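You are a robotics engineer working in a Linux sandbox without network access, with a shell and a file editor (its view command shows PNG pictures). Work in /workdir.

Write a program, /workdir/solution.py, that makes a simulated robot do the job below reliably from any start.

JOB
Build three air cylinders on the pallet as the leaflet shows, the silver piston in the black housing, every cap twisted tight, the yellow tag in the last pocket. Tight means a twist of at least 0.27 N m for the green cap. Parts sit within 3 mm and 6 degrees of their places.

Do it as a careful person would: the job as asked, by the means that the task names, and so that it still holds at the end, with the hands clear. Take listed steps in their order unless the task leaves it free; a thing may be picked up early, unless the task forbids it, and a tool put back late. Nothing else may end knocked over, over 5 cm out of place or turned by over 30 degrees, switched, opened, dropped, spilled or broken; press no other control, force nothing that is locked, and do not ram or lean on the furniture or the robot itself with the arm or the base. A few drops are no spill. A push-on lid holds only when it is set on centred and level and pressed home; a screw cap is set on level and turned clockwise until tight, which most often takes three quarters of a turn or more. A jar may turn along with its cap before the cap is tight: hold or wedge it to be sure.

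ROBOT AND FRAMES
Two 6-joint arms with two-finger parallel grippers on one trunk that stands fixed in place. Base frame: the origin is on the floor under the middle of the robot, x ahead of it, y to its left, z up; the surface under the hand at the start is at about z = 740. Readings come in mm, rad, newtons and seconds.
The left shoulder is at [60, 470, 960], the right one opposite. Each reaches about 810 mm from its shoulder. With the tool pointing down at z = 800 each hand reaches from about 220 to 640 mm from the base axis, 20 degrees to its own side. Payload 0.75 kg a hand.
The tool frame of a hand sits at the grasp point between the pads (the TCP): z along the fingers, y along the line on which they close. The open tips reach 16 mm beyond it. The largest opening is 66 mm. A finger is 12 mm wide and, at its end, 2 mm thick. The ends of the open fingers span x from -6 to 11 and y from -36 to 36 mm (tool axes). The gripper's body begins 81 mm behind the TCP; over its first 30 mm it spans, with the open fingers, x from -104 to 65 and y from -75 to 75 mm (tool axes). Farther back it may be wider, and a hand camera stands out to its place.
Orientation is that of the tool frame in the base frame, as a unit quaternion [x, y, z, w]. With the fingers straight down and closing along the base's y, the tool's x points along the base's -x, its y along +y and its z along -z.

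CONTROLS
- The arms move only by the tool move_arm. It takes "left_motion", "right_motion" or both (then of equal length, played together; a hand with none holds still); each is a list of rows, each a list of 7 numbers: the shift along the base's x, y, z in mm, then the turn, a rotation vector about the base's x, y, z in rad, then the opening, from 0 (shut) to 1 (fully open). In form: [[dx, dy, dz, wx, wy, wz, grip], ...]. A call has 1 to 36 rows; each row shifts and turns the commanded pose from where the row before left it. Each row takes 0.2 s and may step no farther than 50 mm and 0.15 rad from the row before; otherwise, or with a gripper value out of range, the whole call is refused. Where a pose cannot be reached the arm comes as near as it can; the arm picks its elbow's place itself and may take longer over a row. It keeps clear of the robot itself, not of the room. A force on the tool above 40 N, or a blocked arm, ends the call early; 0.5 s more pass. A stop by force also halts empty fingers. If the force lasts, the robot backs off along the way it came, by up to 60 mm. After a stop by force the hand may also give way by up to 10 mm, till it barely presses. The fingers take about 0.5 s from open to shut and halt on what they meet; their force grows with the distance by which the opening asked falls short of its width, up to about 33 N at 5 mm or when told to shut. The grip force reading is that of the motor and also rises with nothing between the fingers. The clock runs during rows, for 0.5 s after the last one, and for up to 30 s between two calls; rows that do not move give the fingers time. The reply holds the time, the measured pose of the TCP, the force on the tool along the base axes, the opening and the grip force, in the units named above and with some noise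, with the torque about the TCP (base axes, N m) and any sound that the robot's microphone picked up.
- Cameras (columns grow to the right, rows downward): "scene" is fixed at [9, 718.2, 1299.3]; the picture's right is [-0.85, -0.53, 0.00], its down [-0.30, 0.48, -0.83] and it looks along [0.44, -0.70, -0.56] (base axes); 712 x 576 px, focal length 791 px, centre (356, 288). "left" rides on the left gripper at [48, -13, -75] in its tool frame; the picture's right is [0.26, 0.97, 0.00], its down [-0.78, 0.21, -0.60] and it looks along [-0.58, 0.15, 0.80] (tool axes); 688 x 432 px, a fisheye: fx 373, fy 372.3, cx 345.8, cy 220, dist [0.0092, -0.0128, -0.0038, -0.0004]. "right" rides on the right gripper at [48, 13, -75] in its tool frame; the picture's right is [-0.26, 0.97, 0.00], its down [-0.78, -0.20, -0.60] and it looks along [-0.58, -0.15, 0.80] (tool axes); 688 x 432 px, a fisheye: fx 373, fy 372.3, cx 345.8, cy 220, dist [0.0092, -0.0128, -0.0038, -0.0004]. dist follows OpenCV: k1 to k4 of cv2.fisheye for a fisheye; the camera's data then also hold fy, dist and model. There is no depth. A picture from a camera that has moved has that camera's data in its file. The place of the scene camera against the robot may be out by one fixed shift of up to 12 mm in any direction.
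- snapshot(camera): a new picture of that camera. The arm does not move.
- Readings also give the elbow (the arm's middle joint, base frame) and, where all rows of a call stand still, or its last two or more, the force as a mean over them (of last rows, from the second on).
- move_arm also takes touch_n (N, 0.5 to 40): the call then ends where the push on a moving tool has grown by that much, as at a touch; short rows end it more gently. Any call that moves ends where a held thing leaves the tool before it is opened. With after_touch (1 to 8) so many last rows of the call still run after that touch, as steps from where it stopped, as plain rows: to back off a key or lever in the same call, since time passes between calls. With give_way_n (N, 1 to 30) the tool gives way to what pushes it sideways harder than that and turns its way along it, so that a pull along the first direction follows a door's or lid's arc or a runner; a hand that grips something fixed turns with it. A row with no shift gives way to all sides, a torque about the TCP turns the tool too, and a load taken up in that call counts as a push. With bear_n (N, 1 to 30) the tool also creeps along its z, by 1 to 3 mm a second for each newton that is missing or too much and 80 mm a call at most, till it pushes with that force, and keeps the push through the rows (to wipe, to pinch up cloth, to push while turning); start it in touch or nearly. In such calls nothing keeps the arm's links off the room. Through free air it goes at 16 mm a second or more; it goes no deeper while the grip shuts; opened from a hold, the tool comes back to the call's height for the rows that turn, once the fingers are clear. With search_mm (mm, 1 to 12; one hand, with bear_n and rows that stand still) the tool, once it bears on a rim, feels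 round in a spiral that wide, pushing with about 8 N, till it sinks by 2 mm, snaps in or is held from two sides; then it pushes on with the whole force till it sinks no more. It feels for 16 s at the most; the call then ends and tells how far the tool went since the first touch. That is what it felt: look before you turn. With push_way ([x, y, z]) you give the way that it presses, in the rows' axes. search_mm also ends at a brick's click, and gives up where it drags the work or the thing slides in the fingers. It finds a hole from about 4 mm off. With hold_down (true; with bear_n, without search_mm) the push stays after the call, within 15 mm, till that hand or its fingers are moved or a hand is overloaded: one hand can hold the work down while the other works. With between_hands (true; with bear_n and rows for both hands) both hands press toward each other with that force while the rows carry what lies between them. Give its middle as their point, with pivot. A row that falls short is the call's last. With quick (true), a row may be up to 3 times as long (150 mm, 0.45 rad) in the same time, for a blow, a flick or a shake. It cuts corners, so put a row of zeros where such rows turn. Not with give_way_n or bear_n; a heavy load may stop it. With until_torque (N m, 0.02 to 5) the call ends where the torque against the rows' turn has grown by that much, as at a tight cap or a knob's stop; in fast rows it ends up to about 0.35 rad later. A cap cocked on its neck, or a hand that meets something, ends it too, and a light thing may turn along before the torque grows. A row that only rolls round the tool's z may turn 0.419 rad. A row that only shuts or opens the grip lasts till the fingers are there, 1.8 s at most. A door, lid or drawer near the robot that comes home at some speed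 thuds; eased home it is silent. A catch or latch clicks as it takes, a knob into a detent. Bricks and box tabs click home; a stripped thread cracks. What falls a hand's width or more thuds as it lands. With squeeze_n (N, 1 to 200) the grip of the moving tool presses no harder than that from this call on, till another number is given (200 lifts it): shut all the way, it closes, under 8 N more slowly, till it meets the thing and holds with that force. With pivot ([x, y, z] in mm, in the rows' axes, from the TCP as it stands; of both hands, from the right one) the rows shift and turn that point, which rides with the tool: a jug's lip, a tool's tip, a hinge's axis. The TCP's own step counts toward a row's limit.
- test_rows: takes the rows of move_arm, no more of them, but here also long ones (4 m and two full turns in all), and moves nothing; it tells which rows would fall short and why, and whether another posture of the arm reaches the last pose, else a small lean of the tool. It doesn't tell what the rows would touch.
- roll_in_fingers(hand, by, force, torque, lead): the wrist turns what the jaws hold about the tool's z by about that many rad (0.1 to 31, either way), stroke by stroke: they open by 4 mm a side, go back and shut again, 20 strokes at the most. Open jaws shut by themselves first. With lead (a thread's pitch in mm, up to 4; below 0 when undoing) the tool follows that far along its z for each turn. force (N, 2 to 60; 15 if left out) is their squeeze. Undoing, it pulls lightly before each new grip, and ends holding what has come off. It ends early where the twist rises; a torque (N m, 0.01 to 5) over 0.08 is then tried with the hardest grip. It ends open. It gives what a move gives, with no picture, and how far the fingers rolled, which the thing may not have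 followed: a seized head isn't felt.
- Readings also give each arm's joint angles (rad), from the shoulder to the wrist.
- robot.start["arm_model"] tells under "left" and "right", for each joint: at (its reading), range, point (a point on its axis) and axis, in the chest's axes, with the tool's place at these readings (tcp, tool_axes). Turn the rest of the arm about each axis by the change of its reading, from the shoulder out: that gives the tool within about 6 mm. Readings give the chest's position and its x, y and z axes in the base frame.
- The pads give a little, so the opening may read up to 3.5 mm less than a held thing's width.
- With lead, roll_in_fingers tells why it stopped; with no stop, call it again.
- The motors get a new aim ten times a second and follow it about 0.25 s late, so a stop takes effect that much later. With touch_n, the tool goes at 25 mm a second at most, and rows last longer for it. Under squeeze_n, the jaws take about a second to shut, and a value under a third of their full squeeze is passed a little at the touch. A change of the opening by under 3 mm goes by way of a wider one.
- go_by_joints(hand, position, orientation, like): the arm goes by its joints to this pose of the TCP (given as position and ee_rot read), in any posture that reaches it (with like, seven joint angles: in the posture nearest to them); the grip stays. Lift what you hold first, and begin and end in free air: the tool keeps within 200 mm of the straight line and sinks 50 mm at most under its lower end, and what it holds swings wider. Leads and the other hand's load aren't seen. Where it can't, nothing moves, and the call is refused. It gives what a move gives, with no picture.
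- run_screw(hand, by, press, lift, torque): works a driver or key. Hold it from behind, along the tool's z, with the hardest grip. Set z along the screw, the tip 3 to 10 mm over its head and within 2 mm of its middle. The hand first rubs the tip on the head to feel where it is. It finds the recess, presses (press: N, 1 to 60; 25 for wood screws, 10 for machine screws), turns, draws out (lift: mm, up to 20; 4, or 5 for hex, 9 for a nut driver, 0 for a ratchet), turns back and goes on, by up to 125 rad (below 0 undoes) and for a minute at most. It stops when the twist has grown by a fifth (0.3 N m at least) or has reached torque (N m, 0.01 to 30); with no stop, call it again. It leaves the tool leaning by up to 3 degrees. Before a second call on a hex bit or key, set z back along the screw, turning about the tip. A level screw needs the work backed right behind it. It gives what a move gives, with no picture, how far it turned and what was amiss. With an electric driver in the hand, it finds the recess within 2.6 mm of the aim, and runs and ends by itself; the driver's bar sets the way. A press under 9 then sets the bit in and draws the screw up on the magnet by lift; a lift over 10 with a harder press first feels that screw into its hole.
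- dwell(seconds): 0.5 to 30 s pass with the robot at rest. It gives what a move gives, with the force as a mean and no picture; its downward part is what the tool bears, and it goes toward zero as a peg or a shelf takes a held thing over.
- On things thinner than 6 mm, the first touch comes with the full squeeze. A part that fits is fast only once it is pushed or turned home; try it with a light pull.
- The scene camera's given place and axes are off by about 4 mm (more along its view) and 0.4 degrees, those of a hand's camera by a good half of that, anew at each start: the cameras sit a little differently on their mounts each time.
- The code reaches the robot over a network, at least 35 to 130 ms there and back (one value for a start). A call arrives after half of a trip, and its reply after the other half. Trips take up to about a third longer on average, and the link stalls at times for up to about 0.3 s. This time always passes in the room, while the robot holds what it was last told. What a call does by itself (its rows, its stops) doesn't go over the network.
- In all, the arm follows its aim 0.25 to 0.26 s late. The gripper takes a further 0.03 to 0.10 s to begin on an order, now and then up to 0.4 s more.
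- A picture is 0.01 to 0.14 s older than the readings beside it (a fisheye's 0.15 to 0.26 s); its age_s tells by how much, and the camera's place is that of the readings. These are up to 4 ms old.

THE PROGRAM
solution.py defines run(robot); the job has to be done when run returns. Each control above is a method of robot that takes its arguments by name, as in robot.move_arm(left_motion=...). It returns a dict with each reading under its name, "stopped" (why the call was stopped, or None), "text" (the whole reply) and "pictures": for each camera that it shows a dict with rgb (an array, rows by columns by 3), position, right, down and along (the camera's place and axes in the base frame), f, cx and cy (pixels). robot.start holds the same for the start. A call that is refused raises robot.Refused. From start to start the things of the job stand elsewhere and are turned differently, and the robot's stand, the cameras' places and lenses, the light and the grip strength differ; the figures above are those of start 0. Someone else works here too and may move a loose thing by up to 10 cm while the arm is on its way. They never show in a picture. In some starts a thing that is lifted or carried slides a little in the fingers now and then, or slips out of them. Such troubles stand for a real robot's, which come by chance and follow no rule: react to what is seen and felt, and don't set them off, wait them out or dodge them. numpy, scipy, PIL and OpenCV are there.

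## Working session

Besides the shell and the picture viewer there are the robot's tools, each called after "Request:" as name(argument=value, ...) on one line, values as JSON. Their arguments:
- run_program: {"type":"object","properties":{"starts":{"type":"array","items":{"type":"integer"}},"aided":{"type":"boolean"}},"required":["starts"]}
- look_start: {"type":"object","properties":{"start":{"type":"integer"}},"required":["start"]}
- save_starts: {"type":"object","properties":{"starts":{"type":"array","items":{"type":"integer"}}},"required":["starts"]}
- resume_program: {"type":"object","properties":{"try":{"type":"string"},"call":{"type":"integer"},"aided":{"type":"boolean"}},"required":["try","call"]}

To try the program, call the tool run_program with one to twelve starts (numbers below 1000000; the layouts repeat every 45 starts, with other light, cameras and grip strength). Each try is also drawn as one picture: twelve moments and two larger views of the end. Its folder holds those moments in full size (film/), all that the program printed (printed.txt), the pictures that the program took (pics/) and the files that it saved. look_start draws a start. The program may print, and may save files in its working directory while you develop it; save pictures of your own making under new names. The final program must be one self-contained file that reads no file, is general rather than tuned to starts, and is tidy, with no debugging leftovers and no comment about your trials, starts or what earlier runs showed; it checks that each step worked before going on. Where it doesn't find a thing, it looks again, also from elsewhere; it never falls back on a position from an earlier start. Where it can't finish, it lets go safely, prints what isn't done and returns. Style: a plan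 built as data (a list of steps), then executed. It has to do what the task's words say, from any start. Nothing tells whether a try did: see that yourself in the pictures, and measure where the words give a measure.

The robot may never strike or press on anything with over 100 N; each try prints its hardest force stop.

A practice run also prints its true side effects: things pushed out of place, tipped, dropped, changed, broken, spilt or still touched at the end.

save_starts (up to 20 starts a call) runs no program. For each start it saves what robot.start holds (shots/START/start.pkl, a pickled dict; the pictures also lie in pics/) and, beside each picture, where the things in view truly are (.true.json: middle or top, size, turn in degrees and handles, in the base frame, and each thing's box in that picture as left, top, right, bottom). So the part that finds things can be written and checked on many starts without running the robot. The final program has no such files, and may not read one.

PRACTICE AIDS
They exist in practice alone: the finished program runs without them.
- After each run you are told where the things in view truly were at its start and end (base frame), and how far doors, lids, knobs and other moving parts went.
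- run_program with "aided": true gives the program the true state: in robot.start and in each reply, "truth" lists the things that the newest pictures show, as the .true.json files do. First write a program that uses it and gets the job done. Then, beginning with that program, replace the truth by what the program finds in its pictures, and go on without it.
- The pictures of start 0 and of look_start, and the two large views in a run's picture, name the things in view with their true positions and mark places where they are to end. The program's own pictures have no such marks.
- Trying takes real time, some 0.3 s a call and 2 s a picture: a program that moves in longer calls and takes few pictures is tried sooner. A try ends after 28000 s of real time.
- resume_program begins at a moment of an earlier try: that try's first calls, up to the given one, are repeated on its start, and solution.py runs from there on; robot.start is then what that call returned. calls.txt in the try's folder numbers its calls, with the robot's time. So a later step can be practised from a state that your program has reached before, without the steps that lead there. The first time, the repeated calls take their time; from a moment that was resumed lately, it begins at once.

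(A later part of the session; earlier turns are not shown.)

```bash
cd /workdir && cat src/h_bench.py
```

```text
# Where each hand takes the pictures of a survey: x, y to its own side, heading to its own side and lean in degrees.
SURVEY = {"left": [(250, 280, -15, -10), (380, 280, -5, -10), (500, 220, -45, -5), (400, 100, -10, -10), (250, 110, 5, -10)],
          "right": [(250, 210, -15, -10), (380, 210, -5, -10), (500, 150, -45, -5), (400, 40, -10, -10), (250, 50, 5, -10)]}
SURVEY_HEIGHT, TRAVEL_HEIGHT, LOOKOUT_HEIGHT = 940.0, 838.0, 812.0


class Bench:
    """The robot's two arms and all that is known about the things in front of it."""

    def __init__(self, robot, kinds):
        self.arms = [Arm(robot, "right"), Arm(robot, "left")]
        self.arms[0].other, self.arms[1].other = self.arms[::-1]
        self.calibration = Calibration(self.arms)
        self.wanted = list(kinds)
        self.loose, self.holders, self.cloth = [], [], []
        self.filled = {pocket: [] for pocket in POCKETS}
        self.ledges = {pocket: (0.0, 0.0) for pocket in POCKETS}  # how clearly they were seen, and their yaw on the pallet
        self.leaflet = self.area = None
        self.parked, self.tight, self.misses, self.failures = set(), set(), [], []

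    # ---- what is where

    def note_fitted(self, kind, pocket):
        self.wanted.remove(kind)
        self.filled[pocket].append(kind)
        self.loose = [part for part in self.loose if part.kind in self.wanted]

    def note_lifted(self, pocket):
        """From now on, what is in the pocket counts as one loose cylinder."""
        self.filled[pocket], self.ledges[pocket] = [], (0.0, 0.0)
        self.wanted.append(CYLINDER)
        self.loose.append(Part(CYLINDER, pose(self.pocket(pocket) + CYLINDER.seat * UP), PALLET_TOP + CYLINDER.seat))

    def note_apart(self, kinds):
        """Looks for these parts in place of the loose cylinder."""
        self.wanted = [kind for kind in self.wanted if kind is not CYLINDER] + kinds
        self.loose = [part for part in self.loose if part.kind in self.wanted]
        self.look_again(kinds)

    # ---- room

    @property
    def pallet(self):
        return self.calibration.pallet

    @property
    def pallet_block(self):
        return Block(self.pallet[:3, 3], PALLET_TOP, PALLET_CORNER, PALLET_HALF, yaw_of(self.pallet))

    def pocket(self, name):
        return carry(self.pallet, [*POCKETS[name], 0])

    def gaps(self, pocket):
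        """The yaw of the gaps between the ledges of the housing in this pocket, up to a third of a turn."""
        return yaw_of(self.pallet) + self.ledges[pocket][1] + THIRD / 2

    def top_in(self, pocket):
        return PALLET_TOP + max([kind.seat + kind.height for kind in self.filled[pocket]], default=0)

    def blocks(self, but=()):
        """All that is in the way, but for these parts and for what stands in these pockets."""
        runners = replace(self.pallet_block, top=RUNNERS_TOP, radius=0.0, half=RUNNERS_HALF)
        blocks = [TRUNK, self.pallet_block, runners, *self.holders, *self.cloth]
        blocks += [Block(holder.centre, PEG_TOP, 4, np.where(holder.half > 40, holder.half - 15, 0), holder.yaw)
                   for holder in self.holders]
        blocks += [Block(self.pocket(name), self.top_in(name), RADIUS) for name in POCKETS
                   if self.filled[name] and name not in but]
        for part in self.loose:
            if part not in but:
                size = part.kind.radius if part.upright else np.hypot(part.kind.radius, part.kind.height / 2)
                blocks.append(Block(part.middle, 2 * part.middle[2] - part.level + 4 * (not part.upright), size + 1))
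        return np.array([block.row for block in blocks])

    def clearance(self, arm, tool, opening, blocks):
        """How near the hand comes to anything, less an allowance that grows toward its wrist."""
        local = hand_points(arm.side, round(opening))
        points, behind = carry(tool, local), TIP[2] - local[:, 2]
        room = np.maximum((points - self.leaflet[:3, 3]) @ self.leaflet[:3, 2], points[:, 2] - LEAFLET_TOP) - 4
        room = np.where(behind > 35, np.minimum(room, points[:, 2] - TABLE), room)
        near = blocks[distances(points[::8], blocks).min(0) < 50]
        if len(near):
            low = points[:, 2] < near[:, -1].max() + 15
            room[low] = np.minimum(room[low], distances(points[low], near).min(1))
        return np.min(room - np.minimum(0.05 * behind, 5))

    def free_spots(self, part, count=9):
        """Places on the bare table, well apart, at which this part can be set down."""
        cells = MAP[::6, ::6].reshape(-1, 2)
        room = beside(cells[:, None], *self.blocks([part]).T[:-1]).min(1)
        room = np.minimum(room, -(cells - self.leaflet[:2, 3]) @ unit(self.leaflet[:2, 1]) - 15) - part.kind.radius
        room[(cells @ self.area[:, :2].T + self.area[:, 2]).max(1) > -part.kind.radius] = 0
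        liking = np.where(room > 12, np.minimum(room, 50) - 0.04 * norm(cells - [350, 0]), -np.inf)
        spots = []
        while len(spots) < count and liking.max() > -np.inf:
            spots.append(np.r_[cells[np.argmax(liking)], TABLE])
            liking[norm(cells - spots[-1][:2]) < 55] = -np.inf
        return spots

    # ---- getting about

    def travel(self, arm, goal, rest=1, alone=True):
        """Takes the hand up, over everything and down to the goal, once the other hand is out of the way."""
        if alone:
            self.park(arm.other)
        self.parked.discard(arm)
        for height, bow in ((0, 0), (30, 30), (70, 70)):
            up, across, down = arm.route(goal, TRAVEL_HEIGHT + height, bow)
            if self.leaflet is None or all(self.clearance(arm, arm.forward(joints), 66, np.array([TRUNK.row])) > 4 for joints in across):
                break
        path = [arm.backward(arm.read)]
        for joints in up + across + down:
            if abs(joints - path[-1]).max() > 1e-4:
                path.append(joints)
        if path[1:]:
            arm.follow(path[1:], rest)

    @property
    def working(self):
        return min(self.arms, key=lambda arm: arm in self.parked)

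    def park(self, arm):
        if arm not in self.parked:
            self.travel(arm, pose([270, 400 * arm.side, 1000], tool_axes(-15 * DEG * arm.side, 0)), rest=0, alone=False)
            self.parked.add(arm)

    # ---- looking

    def look(self, arm):
        view = arm.look()
        self.calibration.follow(view)
        view.screens = self.holders + [self.pallet_block]
        return view

    def see_pallet(self, view, least=30):
        """Corrects the pallet's pose and the arm's errors by what the view shows of the pallet."""
        bare = copy.copy(view)
        bare.screens = []
        for name in POCKETS:
            if self.filled[name]:
                bare.hide(self.pocket(name) + np.r_[ring(RADIUS, 0), ring(RADIUS, self.top_in(name) - PALLET_TOP)], 3)
        fit = self.calibration.learn(bare, pallet_outline([name for name in POCKETS if not self.filled[name]]), least=least)
        view.camera = bare.camera
        return fit

    def see_pocket(self, view, pocket):
        """The middle of the pocket, or that of the housing in it, at the level of the pallet's top."""
        self.calibration.loosen_pallet(0.5, 0.3 * DEG)
        dev.keep('pocket', view, pocket=pocket, pallet=self.pallet, filled={k: [x.name for x in v] for k, v in self.filled.items()})  #DBG
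        seen = self.see_pallet(view)
        kind = (self.filled[pocket] + [POCKET])[0]
        score, fit = locate(view, kind, pose(self.pocket(pocket) + kind.seat * UP), 4 if seen and kind is POCKET else 12,
                            0.4 if seen else 1.0, 0.003)
        middle = fit.frame[:3, 3] - kind.seat * UP
        dev.log('  pocket', seen and (seen.matched, seen.shown), '%.2f' % score, fit.matched, fit.shown, middle - self.pocket(pocket), self.calibration.state[:3] * [1, 1, 57.3])  #DBG
        if fit.matched < 20 or fit.share < 0.3:
            if seen and kind is POCKET:
                return self.pocket(pocket)
            raise Setback(f"the {pocket} pocket is not to be seen")
        self.calibration.follow_pallet(self.pocket(pocket), middle)
        return middle

    def sits(self, view, kind, pocket):
        """Whether the view shows the part in its place; a cap may still stand proud. Also notes the housing's ledges."""
        bare, outer = copy.copy(view), self.filled[pocket][0] if kind.drop else kind
        bare.hide(self.pocket(pocket) + np.r_[ring(RADIUS, 0), ring(RADIUS, CYLINDER_HEIGHT + PROUD)], 3)
        self.calibration.loosen_pallet(0.5, 0.3 * DEG)
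        seen = self.see_pallet(bare)
        view.camera = bare.camera
        expected = pose(self.pocket(pocket) + outer.seat * UP)
        score, fit = locate(view, outer, expected, 10, 1.5, 0.06 if kind is CAP else 0.03, (0, PROUD))
        off, coloured = twist_between(expected, fit.frame), 1.0
        if kind.drop:
            shifts = np.mgrid[-2.5:2.6:0.5, -2.5:2.6:0.5, 0:1].reshape(3, -1).T
            crown = view.project(carry(fit.frame, kind.crown + UP * (kind.seat - outer.seat)))
            coloured = kind.colour.covers(sample(view.colour, crown + view.drift(fit.frame[:3, 3], shifts))).mean(1).max()
        if outer.height == HOUSING_HEIGHT:
            yaw, clear = turn_of_marks(view, fit.frame, 16.3, HOUSING_HEIGHT, 11)
            self.ledges[pocket] = max(self.ledges[pocket], (clear, yaw - yaw_of(self.pallet)))
        dev.log(dev.n(), ' check', kind.name, seen and (seen.matched, seen.shown), '%.2f' % score, fit.matched, fit.shown, off * [1, 1, 1, 57, 57, 57], '%.2f' % coloured, dev.theta(expected[:3, 3]) if kind in (CAP, CYLINDER) else dev.near(expected[:3, 3], 35))  #DBG
        dev.keep('check', view, kind=kind.name, outer=outer.name, expected=expected, frame=fit.frame)  #DBG
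        aside, higher, tilt = (7, PROUD + 2.5, 11 * DEG) if kind is CAP else (10 if kind.drop else 5, 2.2, 3.5 * DEG)
        return (fit.share > 0.4 and norm(off[:2]) < aside and off[2] < higher and norm(off[3:5]) < tilt
                and coloured > 0.7 and not (kind is SPRING and bronze_outside_bore(view, fit.frame)))

    def inspect(self, arm, kind, pocket):
        """Whether the part sits in its place, as the hand sees it from where it is and then from above.

        A spring that leans toward the camera looks seated, so it takes two views to be sure of one.
        """
        needed = 1 + (kind is SPRING) - self.sits(self.look(arm), kind, pocket)
        eye = (arm.tool @ arm.mount)[:3, 3]
        others = [(hand, tool) for hand, tool in self.overheads(self.pocket(pocket) + UP * HOUSING_HEIGHT)
                  if norm((tool @ hand.mount)[:3, 3] - eye) > 35][:3]
        while 0 < needed <= len(others):
            arm, tool = others.pop(0)
            self.travel(arm, tool)
            needed -= self.sits(self.look(arm), kind, pocket)
        return needed == 0

    def overheads(self, target):
        """Hands with poses from which their cameras look steeply down on the target, the easiest first."""
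        above, options, blocks = np.r_[target[:2], max(target[2] + 35, LOOKOUT_HEIGHT)], [], self.blocks()
        for arm, swing in itertools.product(self.arms, (0, -40, 40, -80, 80)):
            tools = [pose(above - axes @ (TIP + [-5, 0, 0]), axes)
                     for axes in (tool_axes(arm.bearing(target) + swing * DEG, lean * DEG) for lean in (0, 10, 20, 30))]
            options += [(arm, tool) for tool in sorted(tools, key=arm.strain)
                        if arm.strain(tool) < 25 and self.clearance(arm, tool, 66, blocks) > 2][:1]
        return sorted(options, key=lambda row: row[0].strain(row[1]))

    def vantage(self, view, swing):
        """A pose from which the hand that took this view sees the most of the pallet."""
        arm, probe, centre = view.arm, copy.copy(view), self.pallet[:3, 3]
        points = carry(self.pallet, pallet_outline(POCKETS)[:, 0])
        heading = arm.bearing(centre) + swing

        def worth(tool):
            probe.camera = tool @ arm.mount
            if tool[0, 3] < 235 or arm.strain(tool) > 8:
                return -1
            return probe.shows(probe.project(points), 25).mean() * (probe.eye - centre)[2] / norm(probe.eye - centre) ** 1.5

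        return max((pose([*(centre - back * rot_z(heading)[:, 0])[:2], height], tool_axes(heading, lean * DEG))
                    for back in range(20, 280, 20) for height in (880, 910) for lean in (-10, 0, 10, 20)), key=worth)

    def find_pallet(self, views):
        """Finds the pallet in the views, then looks at it closely with each hand. Returns these further views."""
        score, guess = spot_pallet(views, 18)
        if score < 3:
            raise Setback("the pallet is not to be seen")
        self.calibration.set_pallet(guess, 15, 5 * DEG)
        closer = []
        for arm in self.arms[::-1]:
            for swing in (25, -25, 0, 45):
                self.travel(arm, self.vantage(next(view for view in views if view.arm is arm), swing * DEG))
                view = arm.look()
                self.calibration.follow(view)
                score, start = spot_pallet([view], 4, self.pallet)
                if score > 1.5 and self.calibration.learn(view, pallet_outline(POCKETS, label=False), start):
                    closer.append(view)
                dev.log('vantage', arm.name, score, len(closer), self.calibration.state[:3])  #DBG
                if sum(view.arm is arm for view in closer) == 2:
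                    break
            else:
                raise Setback(f"the {arm.name} hand does not make out the pallet")
        for view in views + closer:
            view.arm.place(view)
        turned = self.pallet @ pose([0, 0, 0], rot_z(np.pi))
        if print_on_label(views + closer, turned) > print_on_label(views + closer, self.pallet):
            self.calibration.state[2] += np.pi
        return closer

    def overviews(self, count):
        """Pictures of the whole table by both hands, from slightly other places for each count."""
        views, offset = [], 22 * rot_z(2.4 * count)[:2, 0] * bool(count)
        for arm in self.arms:
            arm.want_opening(MAX_OPENING)
            for x, y, heading, lean in SURVEY[arm.name]:
                self.travel(arm, pose([x + offset[0], arm.side * y + offset[1], SURVEY_HEIGHT],
                                      tool_axes(arm.side * heading * DEG, lean * DEG)))
                views.append(arm.look())
        return views

    def settle(self, views, closer=()):
        """Learns from the views what they show of the pallet, and places them all by what is then known."""
        for view in views:
            self.calibration.follow(view)
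            self.see_pallet(view, least=40)
        self.calibration.forget_passing([*views, *closer])

    def note_parts(self, views, kinds):
        """Notes anew where the parts of these kinds lie."""
        for view in views:
            view.hide(carry(self.leaflet, box_corners((-320, 320), (0, LEAFLET_LENGTH), (0, 1))), 2)
            view.hide(carry(self.pallet, pallet_outline([])[:, 0] * [1.1, 1, 1]), 4)
            view.screens = self.holders + [self.pallet_block]
        self.loose = [part for part in self.loose if part.kind not in kinds]
        for kind in sorted(set(kinds), key=lambda kind: (-kind.radius, -kind.least_score, kind.name)):
            parts, count = [], self.wanted.count(kind)
            for tilts in (kind.tilts, kind.fallen):
                if tilts and sum(part.believed for part in parts) < count:
                    parts += self.search(views, kind, tilts, count + 5)
            parts.sort(key=lambda part: -part.score)
            self.loose += [part for k, part in enumerate(parts)
                           if all(norm(part.middle - other.middle) > 1.7 * kind.radius for other in parts[:k])][:count]
        dev.log('loose', *[f'\n  {p.kind.name} {p.middle} tilt {tilt_of(p.frame) / DEG:.0f} {p.score:.2f}' for p in self.loose if p.kind in kinds])  #DBG

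    def note_area(self):
        """Notes the sides of the area that is sure to be table, since things stand all round it."""
        points = [carry(self.pallet, ring(100, 0))]
        points += [carry(part.frame, part.kind.rims) for part in self.loose if part.upright and part.score > 0.4]
        points += [carry(pose([*holder.centre, TABLE], rot_z(holder.yaw)), box_corners(*np.outer([*holder.half, 0], [-1, 1])))
                   for holder in self.holders]
        self.area = ConvexHull(np.concatenate(points)[:, :2]).equations

    def survey(self, attempt):
        """Makes out the fingers, the pallet, the leaflet, the holders and the parts."""
        views = self.overviews(attempt)
        for arm in self.arms:
            arm.find_fingers([view for view in views if view.arm is arm])
        closer = self.find_pallet(views)
        self.settle(views, closer)
        views += closer
        self.leaflet = find_leaflet(views, self.pallet)
        for view in views:
            view.hide(carry(self.leaflet, box_corners((-320, 320), (0, LEAFLET_LENGTH), (0, 1))), 2)
        self.holders, self.cloth = find_holders(views), find_cloth(views)
        self.note_parts(views, self.wanted)
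        self.note_area()

    def look_again(self, kinds, missed=None):
        """Looks over the table for the parts of these kinds, after one has fallen or was not at its place."""
        self.misses.append(missed)
        views = self.overviews(len(self.misses))
        self.calibration.loosen_pallet(1, 0.5 * DEG)
        self.settle(views)
        self.note_parts(views, kinds)

    def levels_at(self, place, kind):
        """The heights on which a part near this place may rest."""
        off_holder = min([holder.aside(place) for holder in self.holders], default=99)
        off_pallet = self.pallet_block.aside(place)
        return ([TABLE] * int(off_holder > -10 and off_pallet > -12) + [PALLET_TOP] * int(off_pallet < 3)
                + [PEG_TOP if kind is CAP else HOLDER_TOP] * int(off_holder < 4))

    def search(self, views, kind, tilts, count):
        """The parts of this kind that the views show at these tilts, where no other thing is known to be.

        What has been missed at a close look counts for less.
        """
        heights, allowed = np.full(MAP.shape[:2], TABLE), (MAP - self.leaflet[:2, 3]) @ self.leaflet[:2, 1] < 0
        for block in self.holders + [self.pallet_block]:
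            heights[block.aside(MAP) < 0] = block.top
        taken = [Block(self.pocket(name), 0, RADIUS + 4) for name in POCKETS if self.filled[name]]
        taken += [Block(part.middle, 0, part.kind.radius + 3) for part in self.loose
                  if part.kind is not kind and part.score > 0.4]
        allowed &= TRUNK.aside(MAP) > 8
        for block in taken:
            allowed &= block.aside(MAP) > 0
        found = []
        for place in likely_places(views, kind, heights, allowed, count):
            levels = self.levels_at(place, kind)
            spot = np.r_[place, levels[0] + kind.height / 2]
            near = sorted((view for view in views if view.shows(view.project(spot), 8)
                           and norm(spot - view.eye) < 2 * (view.eye - spot)[2]), key=lambda view: norm(spot - view.eye))[:4]
            if near:
                part = Part(kind, None, TABLE, -np.inf)
                for level in levels:
                    postures = kind.postures(place, level, tilts, spins=1)
                    score, frame = best_frame(near, kind, postures, 4 if kind is SPRING else 11)
                    if score > part.score:
                        part = Part(kind, frame, level, score)
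                if part.believed and all(block.aside(part.middle) > 0 for block in taken):
                    part.score *= 0.6 ** sum(miss.kind is kind and norm(miss.middle - part.middle) < 12
                                             for miss in self.misses if miss)
                    found.append(part)
        return found
```

```bash
cd /workdir && cat src/e_parts.py src/c_arm.py
```

```text
# ---------------------------------------------------------------------------- the parts
# A part's frame has its origin in the middle of its foot and its z along its axis.

RADIUS, HOUSING_HEIGHT, TUBE_HEIGHT, CAP_HEIGHT, CAP_PLATE = 19.9, 25.0, 23.0, 8.0, 3.6
CYLINDER_HEIGHT, THIRD = 28.8, 120 * DEG
PROUD = 4.0  # how much higher a cap stands on the housing's rim than in its seat
ON_SIDE, UPTURNED, OVERHANG = 90 * DEG, 180 * DEG, 16 * DEG
CLEAR_MARKS = 0.3
COIL_RADIUS, COIL_PITCH, WIRE_RADIUS = 6.75, 3.9, 0.62
REDDISH, GREENISH = Colour(red=(0.6, 9)), Colour(red=(-9, -0.22), blue=(-9, -0.1))
YELLOWISH, BRONZED = Colour(red=(-0.1, 0.35), blue=(-9, -0.6)), Colour(red=(0.08, 0.9), blue=(-1.6, -0.06))
BLACK, GREY = Colour(red=(-0.45, 0.2), light=(0, 0.33)), Colour((-0.28, 0.05), (-0.08, 0.26), (0.3, 9))
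TEAL = Colour((-0.7, -0.3), (0.04, 0.35), (0.3, 0.8))


def housing_outline(eye, bore, shine, contrast):
    """The rim's inner edge, the tube's top and, if it stands out, the silhouette."""
    edges = [circle(16.9, HOUSING_HEIGHT, shine), circle(12.35, TUBE_HEIGHT, -shine, count=36),
             circle(bore, TUBE_HEIGHT, shine, count=36)] if eye[2] > HOUSING_HEIGHT + 0.4 * norm(eye[:2]) else []
    return np.concatenate(edges + [drum(eye, RADIUS, 0, HOUSING_HEIGHT, contrast, 60 if contrast.any() else 30)])


def piston_outline(eye, radius, contrast):
    """The silhouette; on a piston that hardly stands out, also the seal, the rod's end and its hole."""
    head, rod = drum(eye, radius, 0, 3, contrast, 30), drum(eye, 3.6, 3, 21, contrast, 16)
    if contrast.any():
        return np.concatenate([head[~crosses(eye, head, 4.1, 3, 21)], rod[~crosses(eye, rod, radius + 0.5, 0, 3)]])
    if eye[2] < 3:
        rod = rod[~crosses(eye, rod, radius + 0.5, 0, 3)]
    else:
        head = head[~crosses(eye, head, 4.1, 3, 21)]
    seal = np.concatenate([circle(radius, 0.8, LIGHT, count=70), circle(radius, 2.2, LIGHT, count=70)])
    faces = seal[:, 2] @ unit(eye) > 0.45
    seal[:, 2] = np.sign(seal[:, 0, 2:] - 1.5) * UP
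    return np.concatenate([head, rod, seal[faces]] + [circle(1.5, 21, LIGHT, count=24)] * int(unit(eye)[2] > 0.5))


@functools.lru_cache(None)
def spring_wire():
    """Points of the wire, and its direction there: four turns between two closed ends."""
    turns = np.linspace(-1, 5, 270)
    wire = np.stack([COIL_RADIUS * np.cos(2 * np.pi * turns), COIL_RADIUS * np.sin(2 * np.pi * turns),
                     0.7 + COIL_PITCH * np.clip(turns, 0, 4)], 1)
    return wire, unit(np.gradient(wire, axis=0))


def spring_outline(eye):
    """The edges of the wire where no other turn covers them, or the silhouette from where it is too fine to see."""
    if norm(eye) > 195:
        return drum(eye, 7.2, 0.5, 16.5, -BRONZE, 30)
    whole = spring_wire()[0]
    wire, along = (rows[::2] for rows in spring_wire())
    across = unit(np.cross(along, eye - wire))
    edges = np.concatenate([np.stack([wire + WIRE_RADIUS * side * across, along, side * across, 0 * wire - BRONZE], 1)
                            for side in (1, -1)])
    nearest = (unit(edges[:, 0] + 0.5 * edges[:, 2] - eye) @ unit(whole - eye).T).max(1)
    return edges[np.arccos(np.minimum(nearest, 1)) * norm(eye - whole.mean(0)) > WIRE_RADIUS + 0.35]


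def cap_outline(eye, top=CAP_HEIGHT):
    return drum(eye, RADIUS - 0.1, top - CAP_PLATE, top, -GREEN, 72)


def cylinder_outline(eye):
    """The cap's silhouette, or that of the whole if it is seen from the side."""
    if eye[2] > HOUSING_HEIGHT + 0.4 * norm(eye[:2]):
        return cap_outline(eye, CYLINDER_HEIGHT)
    return drum(eye, RADIUS, 0, CYLINDER_HEIGHT, ANY, 60)


def tag_outline(eye):
    rings = [circle(radius + 0.65 * side, 18, side * YELLOW, count=24) for radius in (9.7, 13.7) for side in (1, -1)]
    return np.concatenate([drum(eye, RADIUS, 0, 18, -YELLOW, 60)] + rings * int(eye[2] > 40))


def ring(radius, height, count=16):
    return circle(radius, height, ANY, count=count)[:, 0]


@dataclass(frozen=True, eq=False)
class Kind:
    """A kind of part."""
    name: str
    colour: Colour
    skin: np.ndarray  # points at which it shows that colour
    outline: callable
    profile: tuple  # radius and height of the rims on which it can rest
    grip_depth: float  # how far under its top the tips take it
    mouth: float = 0.0  # how high over the pallet its foot is as it enters its place,
    seat: float = -POCKET_DEPTH  # and once it is in
    drop: float = 0.0  # how far above its seat the fingers have to let it go
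    tilts: tuple = (0.0,)  # at which it may be found,
    fallen: tuple = ()  # and further ones after a fall
    reversible: bool = False  # it may stand on either end
    rights_itself: float = 30 * DEG  # from up to this tilt
    lying_grips: tuple = ()  # how it is taken unless it stands: how far from its foot, how wide and how far askew
    phases: int = 1  # in how many turns about its axis it looks different
    least_score: float = 0.4
    crown: np.ndarray = None  # the points that still show once it is inside a housing

    @property
    def height(self):
        return self.profile[-1][1]

    @property
    def radius(self):
        return max(radius for radius, _ in self.profile)

    @property
    def width(self):
        return 2 * self.profile[-1][0]

    @property
    def rims(self):
        return np.concatenate([ring(radius, height) for radius, height in self.profile])

    def middle(self, frame):
        return carry(frame, UP * self.height / 2)

    def depth_under(self, axes):
        """How far the part reaches below its origin when it is turned this way."""
        return max(radius * norm(axes[2, :2]) - height * axes[2, 2] for radius, height in self.profile)

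    def resting(self, axes, place, level):
        """The part's frame when it rests on the level with its middle over the place."""
        return pose([*(place[:2] - axes[:2, 2] * self.height / 2), level + self.depth_under(axes)], axes)

    def off_upright(self, axes):
        return min(tilt_of(axes), np.pi - tilt_of(axes)) if self.reversible else tilt_of(axes)

    def settled(self, frame, level):
        """The frame in which the part comes to rest when it is let go in this one and tips over its lowest point."""
        if self.reversible and tilt_of(frame) > ON_SIDE:
            frame = frame @ pose(UP * self.height, rot_y(np.pi))
        tips = min((tilt - tilt_of(frame) for tilt in self.tilts + self.fallen), key=abs)
        tipping = turn(tips * unit(np.cross(UP, frame[:3, 2])))
        pivot = min(carry(frame, self.rims), key=lambda point: point[2])
        return self.resting(tipping @ frame[:3, :3], pivot + tipping @ (self.middle(frame) - pivot), level)

    @property
    def spins(self):
        return [rot_z(2 * np.pi * k / self.phases) for k in range(self.phases)]

    def postures(self, place, level, tilts, spins=None):
        """The frames in which it may rest there at these tilts. A piston's rod may also hang over an edge."""
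        frames, headings = [], np.arange(0, 180 if self.reversible else 360, 15) * DEG
        for tilt, spin in itertools.product(tilts, self.spins[:spins]):
            for heading in headings if 0 < tilt < UPTURNED else [0]:
                frames.append(self.resting(rot_z(heading) @ rot_y(tilt) @ spin, place, level))
                if ON_SIDE < tilt < UPTURNED:
                    frames.append(frames[-1] @ pose([0, 0, 0], rot_y(OVERHANG)))
        return frames


def housing(name, colour, bore, shine, contrast):
    outline = functools.partial(housing_outline, bore=bore, shine=shine, contrast=contrast)
    return Kind(name, colour, ring(18.4, 24), outline, ((RADIUS, 0), (RADIUS, HOUSING_HEIGHT)), grip_depth=11,
                fallen=(ON_SIDE, UPTURNED), lying_grips=((14, 2 * RADIUS, 0),))


def piston(name, colour, radius, contrast, least_score):
    outline = functools.partial(piston_outline, radius=radius, contrast=contrast)
    return Kind(name, colour, np.r_[ring(radius - 2, 3, 8), ring(1, 10, 4), ring(1, 16, 4)], outline,
                ((radius, 0), (radius, 3), (3.6, 21)), grip_depth=7, mouth=19, seat=-1, drop=10,
                tilts=(0, ON_SIDE + np.arctan2(radius - 3.6, 18)), least_score=least_score, crown=ring(2.4, 21),
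                lying_grips=((13.5, 7.2, 0), (1.5, 2 * radius, 0), (10.5, 21.5, 90 * DEG)))


RED_HOUSING = housing("red housing", REDDISH, 10.5, np.array([1.0, 0, 0]), -RED)
BLACK_HOUSING = housing("black housing", BLACK, 8.5, LIGHT, LIGHT)
SILVER_HOUSING = housing("silver housing", GREY, 10.5, LIGHT, ANY)
BLACK_PISTON = piston("black piston", BLACK, 9.5, LIGHT, least_score=0.4)
SILVER_PISTON = piston("silver piston", GREY, 7.5, ANY, least_score=0.22)
SPRING = Kind("spring", BRONZED, spring_wire()[0][::9], spring_outline, ((7.5, 0), (7.5, 17)), grip_depth=6,
              mouth=20, seat=2.5, drop=10, tilts=(0, ON_SIDE), reversible=True, rights_itself=21 * DEG,
              lying_grips=((8.5, 15, 0), (8.5, 17, 90 * DEG)), phases=6, least_score=0.1, crown=ring(COIL_RADIUS, 16.4))
CAP = Kind("green cap", GREENISH, ring(9, CAP_HEIGHT), cap_outline,
           ((16.4, 0), (RADIUS, CAP_HEIGHT - CAP_PLATE), (RADIUS, CAP_HEIGHT)), grip_depth=3.8, mouth=21, seat=16.8,
           fallen=(UPTURNED,), rights_itself=82 * DEG, lying_grips=((6.5, 2 * RADIUS, 0),))
TAG = Kind("yellow tag", YELLOWISH, ring(17, 18), tag_outline, ((RADIUS, 0), (RADIUS, 18)), grip_depth=8,
           fallen=(ON_SIDE,), lying_grips=((12, 2 * RADIUS, 0),), least_score=0.25)
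CYLINDER = Kind("cylinder", GREENISH, np.r_[ring(9, CYLINDER_HEIGHT, 8), ring(17, CYLINDER_HEIGHT - 1.5)],
                cylinder_outline, ((RADIUS, 0), (RADIUS, CYLINDER_HEIGHT)), grip_depth=19,
                fallen=(ON_SIDE,), rights_itself=42 * DEG, lying_grips=((15, 2 * RADIUS, 0),))
POCKET = Kind("pocket", Colour(), ring(10, 0), lambda eye: circle(POCKET_RADIUS, 0, LIGHT, count=80),
              ((POCKET_RADIUS, 0),), grip_depth=0, seat=0)


@dataclass(eq=False)
class Part:
    kind: Kind
    frame: np.ndarray
    level: float
    score: float = 1.0

    @property
    def middle(self):
        return self.kind.middle(self.frame)

    @property
    def upright(self):
        return tilt_of(self.frame) < 30 * DEG

    @property
    def believed(self):
        return self.score > self.kind.least_score


def refit(view, kind, frame, shift, lift, tilt, reaches=(4, 3, 2.5)):
    """Fits the part's outline near this frame, from which it may be off by about so much."""
    covariance, axis = spread(shift, shift, lift, tilt, tilt, 0.12 * norm(frame[:2, 2]) + 0.001), frame[:3, 2]
    covariance[3:, 3:] += np.outer(axis, axis) * 0.4 ** 2 * (kind.phases > 1)
    return fit_outline([view], kind.outline, frame, covariance, reaches)


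def turn_of_marks(view, frame, radius, height, half_width):
    """The yaw, up to a third of a turn, of three light marks on this circle of the frame, and how clear they are."""
    angles = np.arange(360) * DEG
    centre = carry(frame, UP * height)
    level = np.stack([np.cos(angles), np.sin(angles), -(frame[0, 2] * np.cos(angles) + frame[1, 2] * np.sin(angles))], 1)
    pixels = view.project(centre + radius * level)
    light, shown = np.log(sample(view.colour, pixels)[:, 0] + 0.05), 1.0 * view.shows(pixels)

    def mean_about(half):
        total, count = (ndimage.uniform_filter1d(row, 2 * half + 1, mode="wrap") for row in (light * shown, shown))
        return total / np.maximum(count, 1e-3)

    clear = (shown * (mean_about(half_width) - mean_about(3 * half_width))).reshape(3, 120).sum(0)
    return angles[np.argmax(clear)], clear.max()


def cap_marks(view, frame):
    return turn_of_marks(view, frame, 15, CAP_HEIGHT, 4)


def bronze_outside_bore(view, frame):
    """Whether a spring shows over the tube of the housing in this frame, as one that is not down does."""
    pixels = view.project(carry(frame, np.concatenate([ring(radius, TUBE_HEIGHT, 60) for radius in (11.5, 12.5, 13.5)])))
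    return np.sum(BRONZED.covers(sample(view.colour, pixels)) & view.shows(pixels)) > 8


def best_frame(views, kind, frames, reach):
    """Of these frames, each shifted by up to reach mm, the one that the views bear out best, and its score."""
    step = max(reach / 16, 1.2 / max(view.pixels_per_mm(frames[0][:3, 3]) for view in views))
    ticks = step * np.arange(-np.ceil(reach / step), np.ceil(reach / step) + 1)
    shifts = np.array([(x, y, 0) for x in ticks for y in ticks])
    best = -1.0, frames[0]
    for frame in frames:
        total, weight = 0, 0.3
        for view in views:
            scores, share = outline_scores(view, kind.outline, frame, shifts)
            skin = carry(frame, kind.skin)
            pixels = view.project(skin[view.sees(skin)]) + view.drift(frame[:3, 3], shifts)
            if pixels.size:
                scores *= np.minimum(kind.colour.covers(sample(view.colour, pixels)).mean(1) / 0.8, 1)
            if len(views) > 1:
                scores = cv2.blur(cv2.dilate(scores.reshape(len(ticks), -1), np.ones((4, 4))), (2, 2)).ravel()
            total, weight = total + scores * share ** 2, weight + share ** 2
        if total.max() / weight > best[0]:
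            best = total.max() / weight, shifted(frame, shifts[np.argmax(total)])
    return best


def locate(view, kind, frame, reach, lift, tilt, heights=(0,)):
    """Seeks the part within reach of this frame, at these heights over it. Returns its score and its fit."""
    frames = [shifted(frame, height * UP) @ pose([0, 0, 0], spin) for height in heights for spin in kind.spins]
    score, found = best_frame([view], kind, frames, reach)
    return score, refit(view, kind, found if score > 0.1 else frame, 1.0, lift, tilt, (6, 4, 3, 2.5))


def locate_capped(view, frame, reach):
    """The cylinder's frame, shifted to where the view shows the middle of its cap, which may be proud and cocked."""
    foot = UP * (CYLINDER_HEIGHT - CAP_HEIGHT)
    score, fit = locate(view, CAP, frame @ pose(foot), reach, 2.0, 0.08, (0, PROUD / 2, PROUD))
    dev.log('  capped %.2f' % score, fit.matched, fit.shown, twist_between(frame @ pose(foot), fit.frame) * [1, 1, 1, 57, 57, 57], dev.theta(fit.frame[:3, 3]))  #DBG
    plate = UP * (CAP_HEIGHT - CAP_PLATE / 2)
    return replace(fit, frame=shifted(frame, carry(fit.frame, plate) - carry(frame, foot + plate)))

# ---------------------------------------------------------------------------- the arms

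UPPER_ARM, FOREARM, HAND, ELBOW_OFFSET = 305.85, 300.0, 199.8, 0.196
JOINT_LOW = np.array([-3.0, -1.75, 0.42, -2.9, 0.2, -2.95])
JOINT_HIGH = np.array([3.0, 1.21, 3.0, 2.9, 2.15, 2.95])
EASY_LOW, EASY_HIGH = np.array([-2.0, -1.2, 1.0, -2.0, 0.7, -2.2]), np.array([2.0, 1.0, 2.8, 2.0, 1.9, 2.2])
EASY_SCALE = np.array([0.4, 0.2, 0.15, 0.4, 0.15, 0.4])
SHOULDER, ELBOW, WRIST = 1, 2, [3, 4]
# How far each joint trails its command and sags under it, in all postures and for each mm of reach.
PLAY, PLAY_PER_MM = np.array([1.0, 1.7, 6.3, 3.7, 4.5, 2.0]) / 1000, np.array([0, 2.5e-5, 0, 0, 0, 0])
SAG, SAG_PER_MM = np.array([0, 0, 0.010, 0, 0, 0]), np.array([0, 4e-5, 0, 0, 0, 0])
# A dying shake that frees the elbow's and the wrist's joints and leaves them near their command.
SHAKE = np.outer([-30, 20, -14, 9, -5, 0], [0, 0, -0.75, 0.65, 1, 0]) / 1000
MAX_OPENING = 66.0
TIP = np.array([3.6, 0.0, 16.5])

# One finger, from its pad outward: the corners of its body and the lines of its silhouette.
FINGER_BODY = np.array([[8.6, 0, 16.6], [8.6, 2.3, 16.6], [-1.4, -0.3, 16.6], [-1.4, 2.3, 16.6],
                        [17, 0, -25], [16, 18, -20], [-16, 0, -25], [-16, 18, -20]])
FINGER_ROOT = np.array([[15, 0, -24], [16, 18, -22], [-16, 0, -22], [-16, 18, -22], [22, 3, -38], [23, 30, -36],
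                        [-24, 0, -58], [-24, 30, -58], [25, 0, -58], [25, 30, -58]])
FINGER_LINES = [([5.22, -0.24, 16.55], [-1.18, -0.26, 16.55], [0, -1, 1], LIGHT, 8),
                ([-1.18, -0.26, 16.55], [-15.9, 3.78, -24.45], [-0.3, -1, 0], LIGHT, 20),
                ([8.44, 2.22, 16.55], [15.83, 17.14, -19.45], [1, 0.5, 1], LIGHT, 20)]


def on_both_fingers(points, opening):
    return [(np.asarray(points) + [0, opening / 2, 0]) * [1, side, 1] for side in (1, -1)]


def finger_outline(opening):
    outline = np.concatenate([line(*edge) for edge in FINGER_LINES])
    outline[:, 0, 1] += opening / 2
    mirrored = outline.copy()
    mirrored[:, :3, 1] *= -1
    return np.concatenate([outline, mirrored])


class Arm:
    """One arm: its kinematics, its readings and moves that allow for the friction in its joints."""

    def __init__(self, robot, name):
        self.robot, self.name = robot, name
        self.side = 1 if name == "left" else -1
        self.shoulder = np.add(robot.start["chest position"], robot.start["arm_model"][name]["point"][1])
        self.errors = np.zeros(12)
        self.take_reading(robot.start)
        self.mount = inverse(self.read) @ View(robot.start["pictures"][name]).camera
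        self.command = self.aim(self.backward(self.read))
        self.grip = min(1.0, self.opening / MAX_OPENING)

    def take_reading(self, reply):
        self.read = pose(reply[self.name + "_position"], Rotation.from_quat(reply[self.name + "_ee_rot"]).as_matrix())
        self.joints = np.delete(reply[self.name + "_joint angles"], 2)
        self.opening = reply[self.name + "_grip_width"]
        self.force = np.array(reply[self.name + "_force"])
        self.moment = np.array(reply[self.name + "_moment"])

    def forward(self, joints):
        base = rot_z(-self.side * joints[0])
        forearm = base @ rot_y(joints[1] + joints[2])
        wrist = self.shoulder + UPPER_ARM * base @ rot_y(joints[1] + ELBOW_OFFSET)[:, 2] + FOREARM * forearm[:, 2]
        axes = forearm @ rot_z(-self.side * joints[3]) @ rot_y(joints[4]) @ rot_z(-self.side * joints[5])
        return pose(wrist + HAND * axes[:, 2], axes)

    def backward(self, tool):
        """The joints, elbow up, that bring the tool nearest to this pose."""
        wrist = tool[:3, 3] - HAND * tool[:3, 2] - self.shoulder
        bend = np.arccos(np.clip((wrist @ wrist - UPPER_ARM ** 2 - FOREARM ** 2) / (2 * UPPER_ARM * FOREARM), -1, 1))
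        swing = np.arctan2(wrist[1], wrist[0])
        raised = np.arctan2(norm(wrist[:2]), wrist[2]) - np.arctan2(FOREARM * np.sin(bend),
                                                                    UPPER_ARM + FOREARM * np.cos(bend))
        rest = (rot_z(swing) @ rot_y(raised + bend)).T @ tool[:3, :3]
        return np.array([-self.side * swing, raised - ELBOW_OFFSET, bend + ELBOW_OFFSET,
                         -self.side * np.arctan2(rest[1, 2], rest[0, 2]), np.arccos(np.clip(rest[2, 2], -1, 1)),
                         -self.side * np.arctan2(rest[2, 1], -rest[2, 0])])

    def correction(self, joints, errors=None):
        """What turns a read pose into the true one, given the errors of the joints and of the shoulder's seat."""
        errors = self.errors if errors is None else errors
        seat = nudged(pose(self.shoulder), errors[6:]) @ pose(-self.shoulder)
        return seat @ self.forward(joints + errors[:6]) @ inverse(self.forward(joints))

    @property
    def tool(self):
        return self.correction(self.joints) @ self.read

    def as_read(self, tool):
        read = tool
        for _ in range(3):
            read = inverse(self.correction(self.backward(read))) @ tool
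        return read

    def strain(self, tool):
        """A cost that grows as the pose stretches the arm out or brings its joints near their ends."""
        joints = self.backward(tool) - self.errors[:6]
        if np.any(joints < JOINT_LOW) or np.any(joints > JOINT_HIGH):
            return np.inf
        return np.sum((np.maximum(np.maximum(EASY_LOW - joints, joints - EASY_HIGH), 0) / EASY_SCALE) ** 2)

    def bearing(self, point):
        return np.arctan2(point[1] - self.shoulder[1], point[0] - self.shoulder[0])

    def aim(self, joints, way=0.0):
        """The command that brings the arm to these joints, each coming this way (-1 to 1)."""
        reach = norm((self.forward(joints)[:3, 3] - self.shoulder)[:2])
        return self.forward(joints + (PLAY + PLAY_PER_MM * reach) * way - SAG - SAG_PER_MM * reach)

    def send(self, commands, rest=0):
        """Moves the commanded pose through these poses. Returns why it stopped, if it did."""
        rows = []
        for command in commands:
            for passed in stretch(self.command, command, 48.0):
                rows.append([*map(float, twist_between(self.command, passed)), self.grip])
                self.command = passed
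        rows += [[0.0] * 6 + [self.grip]] * rest
        for first in range(0, len(rows), 36):
            reply = self.robot.move_arm(**{self.name + "_motion": rows[first:first + 36]})
            for arm in (self, self.other):
                arm.take_reading(reply)
                if reply["stopped"]:
                    arm.command = arm.aim(arm.backward(arm.read))
            if reply["stopped"]:
                return reply["stopped"]
        return None

    def course(self, path):
        """Commands that lead the joints along the path, first taking up their play wherever they turn round."""
        commands, joints, way = [], self.backward(self.read), None
        for wanted in path:
            before, way = way, np.clip((wanted - joints) / (0.004 if way is None else 0.002), -1, 1)
            if before is None or abs(way - before)[SHOULDER] > 1:
                commands.append(self.aim(joints, way))
            commands.append(self.aim(wanted, way))
            joints = wanted
        return commands

    def drive(self, commands, joints, rest=0, trust=0.6):
        """Sends commands that should end at these joints, and learns from where they really end."""
        stopped = self.send(commands, rest)
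        if stopped:
            raise Setback(f"the {self.name} arm was stopped: {stopped}")
        self.command = nudged(self.command, trust * twist_between(self.forward(joints), self.read))

    def joints_along(self, tools, step):
        corners = [self.read] + [self.as_read(tool) for tool in tools]
        return [self.backward(passed) for start, end in zip(corners, corners[1:])
                for passed in stretch(start, end, step)]

    def move(self, *tools, step=40.0, rest=0, trust=0.6):
        """Goes along straight lines by these true poses, and eases into the last."""
        path = self.joints_along(tools, step)
        before = path[-2] if len(path) > 1 else self.backward(self.read)
        if abs(path[-1] - before).max() > 0.03:
            path.insert(-1, 0.3 * before + 0.7 * path[-1])
        self.drive(self.course(path), path[-1], rest, trust)

    def swing(self, start, end):
        """Joints along the way on which all of them turn evenly, a row apart."""
        frames = [self.forward(joints) for joints in np.linspace(start, end, 9)]
        steps = np.array([twist_between(*pair) for pair in zip(frames, frames[1:])])
        count = 8 * max(norm(steps[:, :3]).max() / 44, norm(steps[:, 3:]).max() / 0.135)
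        return list(np.linspace(start, end, int(count) + 2)[1:])

    def follow(self, path, rest=0):
        """Goes along these joints, and eases into the last."""
        before = path[-2] if len(path) > 1 else self.backward(self.read)
        if abs(path[-1] - before).max() > 0.03:
            path = path[:-1] + [0.3 * before + 0.7 * path[-1], path[-1]]
        self.drive(self.course(path), path[-1], rest)

    def place_of(self, joints, point):
        return carry(self.correction(joints) @ self.forward(joints), point)

    def solve(self, point, target, free):
        """The joints that bring this point of the tool to the target when only the free ones move."""
        joints = self.backward(self.read)
        for _ in range(3):
            place = self.place_of(joints, point)
            slopes = np.stack([self.place_of(joints + 1e-4 * axis, point) - place for axis in np.eye(6)[free]], 1)
            joints[free] += 1e-4 * np.linalg.lstsq(slopes, target - place, rcond=None)[0]
        return joints

    def hover(self, tool, height):
        """The pose from which the shoulder alone brings the tool down by about this height."""
        joints = self.backward(tool)
        joints[SHOULDER] -= height / norm((tool[:3, 3] - self.shoulder)[:2])
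        return self.forward(joints)

    def line_up(self, point, target, tolerance, by=SHOULDER, tries=7):
        """Sets the wrist so that the shoulder alone will bring this point of the tool down on the target.

        By the elbow, the point is brought right to the target.
        """
        for _ in range(tries):
            joints = self.backward(self.read)
            change = (self.solve(point, target, [by, *WRIST]) - joints) * (SHAKE[0] != 0)
            astray = abs(change) * [0, 0, 2 * HAND, HAND, HAND, 0] > tolerance
            if not astray.any() or (by == ELBOW and norm(self.place_of(joints, point) - target) < tolerance):
                return True
            joints += change * astray
            self.drive([self.aim(joints + shake * astray) for shake in SHAKE], joints, trust=0.5)
        return False

    def sink(self, point, height, step=4.0):
        """The joints along which the shoulder alone brings this point of the tool to that height."""
        start, end = self.backward(self.read), self.backward(self.read)
        place = self.place_of(start, point)
        for _ in range(3):
            end[SHOULDER] += (self.place_of(end, point)[2] - height) / norm((place - self.shoulder)[:2])
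        return list(np.linspace(start, end, int(np.ceil(abs(place[2] - height) / step)) + 1)[1:])

    def relax(self):
        """Takes the push off the joints, so that none creeps on later."""
        self.send([self.aim(self.backward(self.read))])

    def want_opening(self, opening):
        self.grip = float(np.clip(opening / MAX_OPENING, 0, 1))

    def set_opening(self, opening):
        self.want_opening(opening)
        self.send([], rest=1)

    def raised(self, tool, height):
        """The pose lifted till the whole hand is above this height, and drawn in if the arm is too short for that."""
        tool = shifted(tool, UP * max(0, height - carry(tool, hand_points(self.side, 66))[:, 2].min()))
        for _ in range(30):
            if self.backward(tool)[ELBOW] > 0.6:
                break
            tool = shifted(tool, -5 * rot_z(self.bearing(tool[:3, 3] - HAND * tool[:3, 2]))[:, 0])
        return tool

    def route(self, goal, height, bow):
        """Joints on the way up to the height, across in a bow toward the robot, and down to the goal."""
        goal = self.as_read(goal)
        start, end = self.raised(self.read, height), self.raised(goal, height)
        swing = self.swing(self.backward(start), self.backward(end))
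        bows = bow * np.sin(np.linspace(0, np.pi, len(swing) + 1)[1:])
        legs = (stretch(self.read, start, 35),
                [self.raised(shifted(self.forward(joints), [-back, 0, 0]), height) for joints, back in zip(swing, bows)],
                stretch(end, goal, 35))
        return [[self.backward(passed) for passed in leg] for leg in legs]

    def look(self):
        """A picture by the hand's camera, with the readings that place it."""
        view = View(self.robot.snapshot(camera=self.name)["pictures"][self.name])
        view.arm, view.joints, view.read, view.opening = self, self.joints, self.read, self.opening
        self.place(view)
        self.hide_fingers(view)
        return view

    def place(self, view):
        view.camera = self.correction(view.joints) @ view.read @ self.mount

    def hide_fingers(self, view):
        view.free = np.ones_like(view.free)
        for body in on_both_fingers(FINGER_BODY, view.opening) + on_both_fingers(FINGER_ROOT, view.opening):
            view.hide(carry(view.camera @ inverse(self.mount), body), margin=4)

    def find_fingers(self, views):
        """Works out how the camera truly sits on the hand from the open fingers in its pictures."""
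        view = copy.copy(views[0])
        view.camera, view.free = self.mount, np.ones_like(view.free)
        view.colour = np.max([other.colour for other in views], axis=0)
        fit = fit_outline([view], lambda eye: finger_outline(view.opening), np.eye(4),
                          spread(3, 3, 3, 0.003, 0.003, 0.003), (30, 20, 12, 7, 4, 3), faint=0.12)
        if fit.share < 0.6:
            raise Setback(f"the {self.name} fingers do not show clearly")
        self.mount = inverse(fit.frame) @ self.mount
        for view in views:
            self.place(view)
            self.hide_fingers(view)
```

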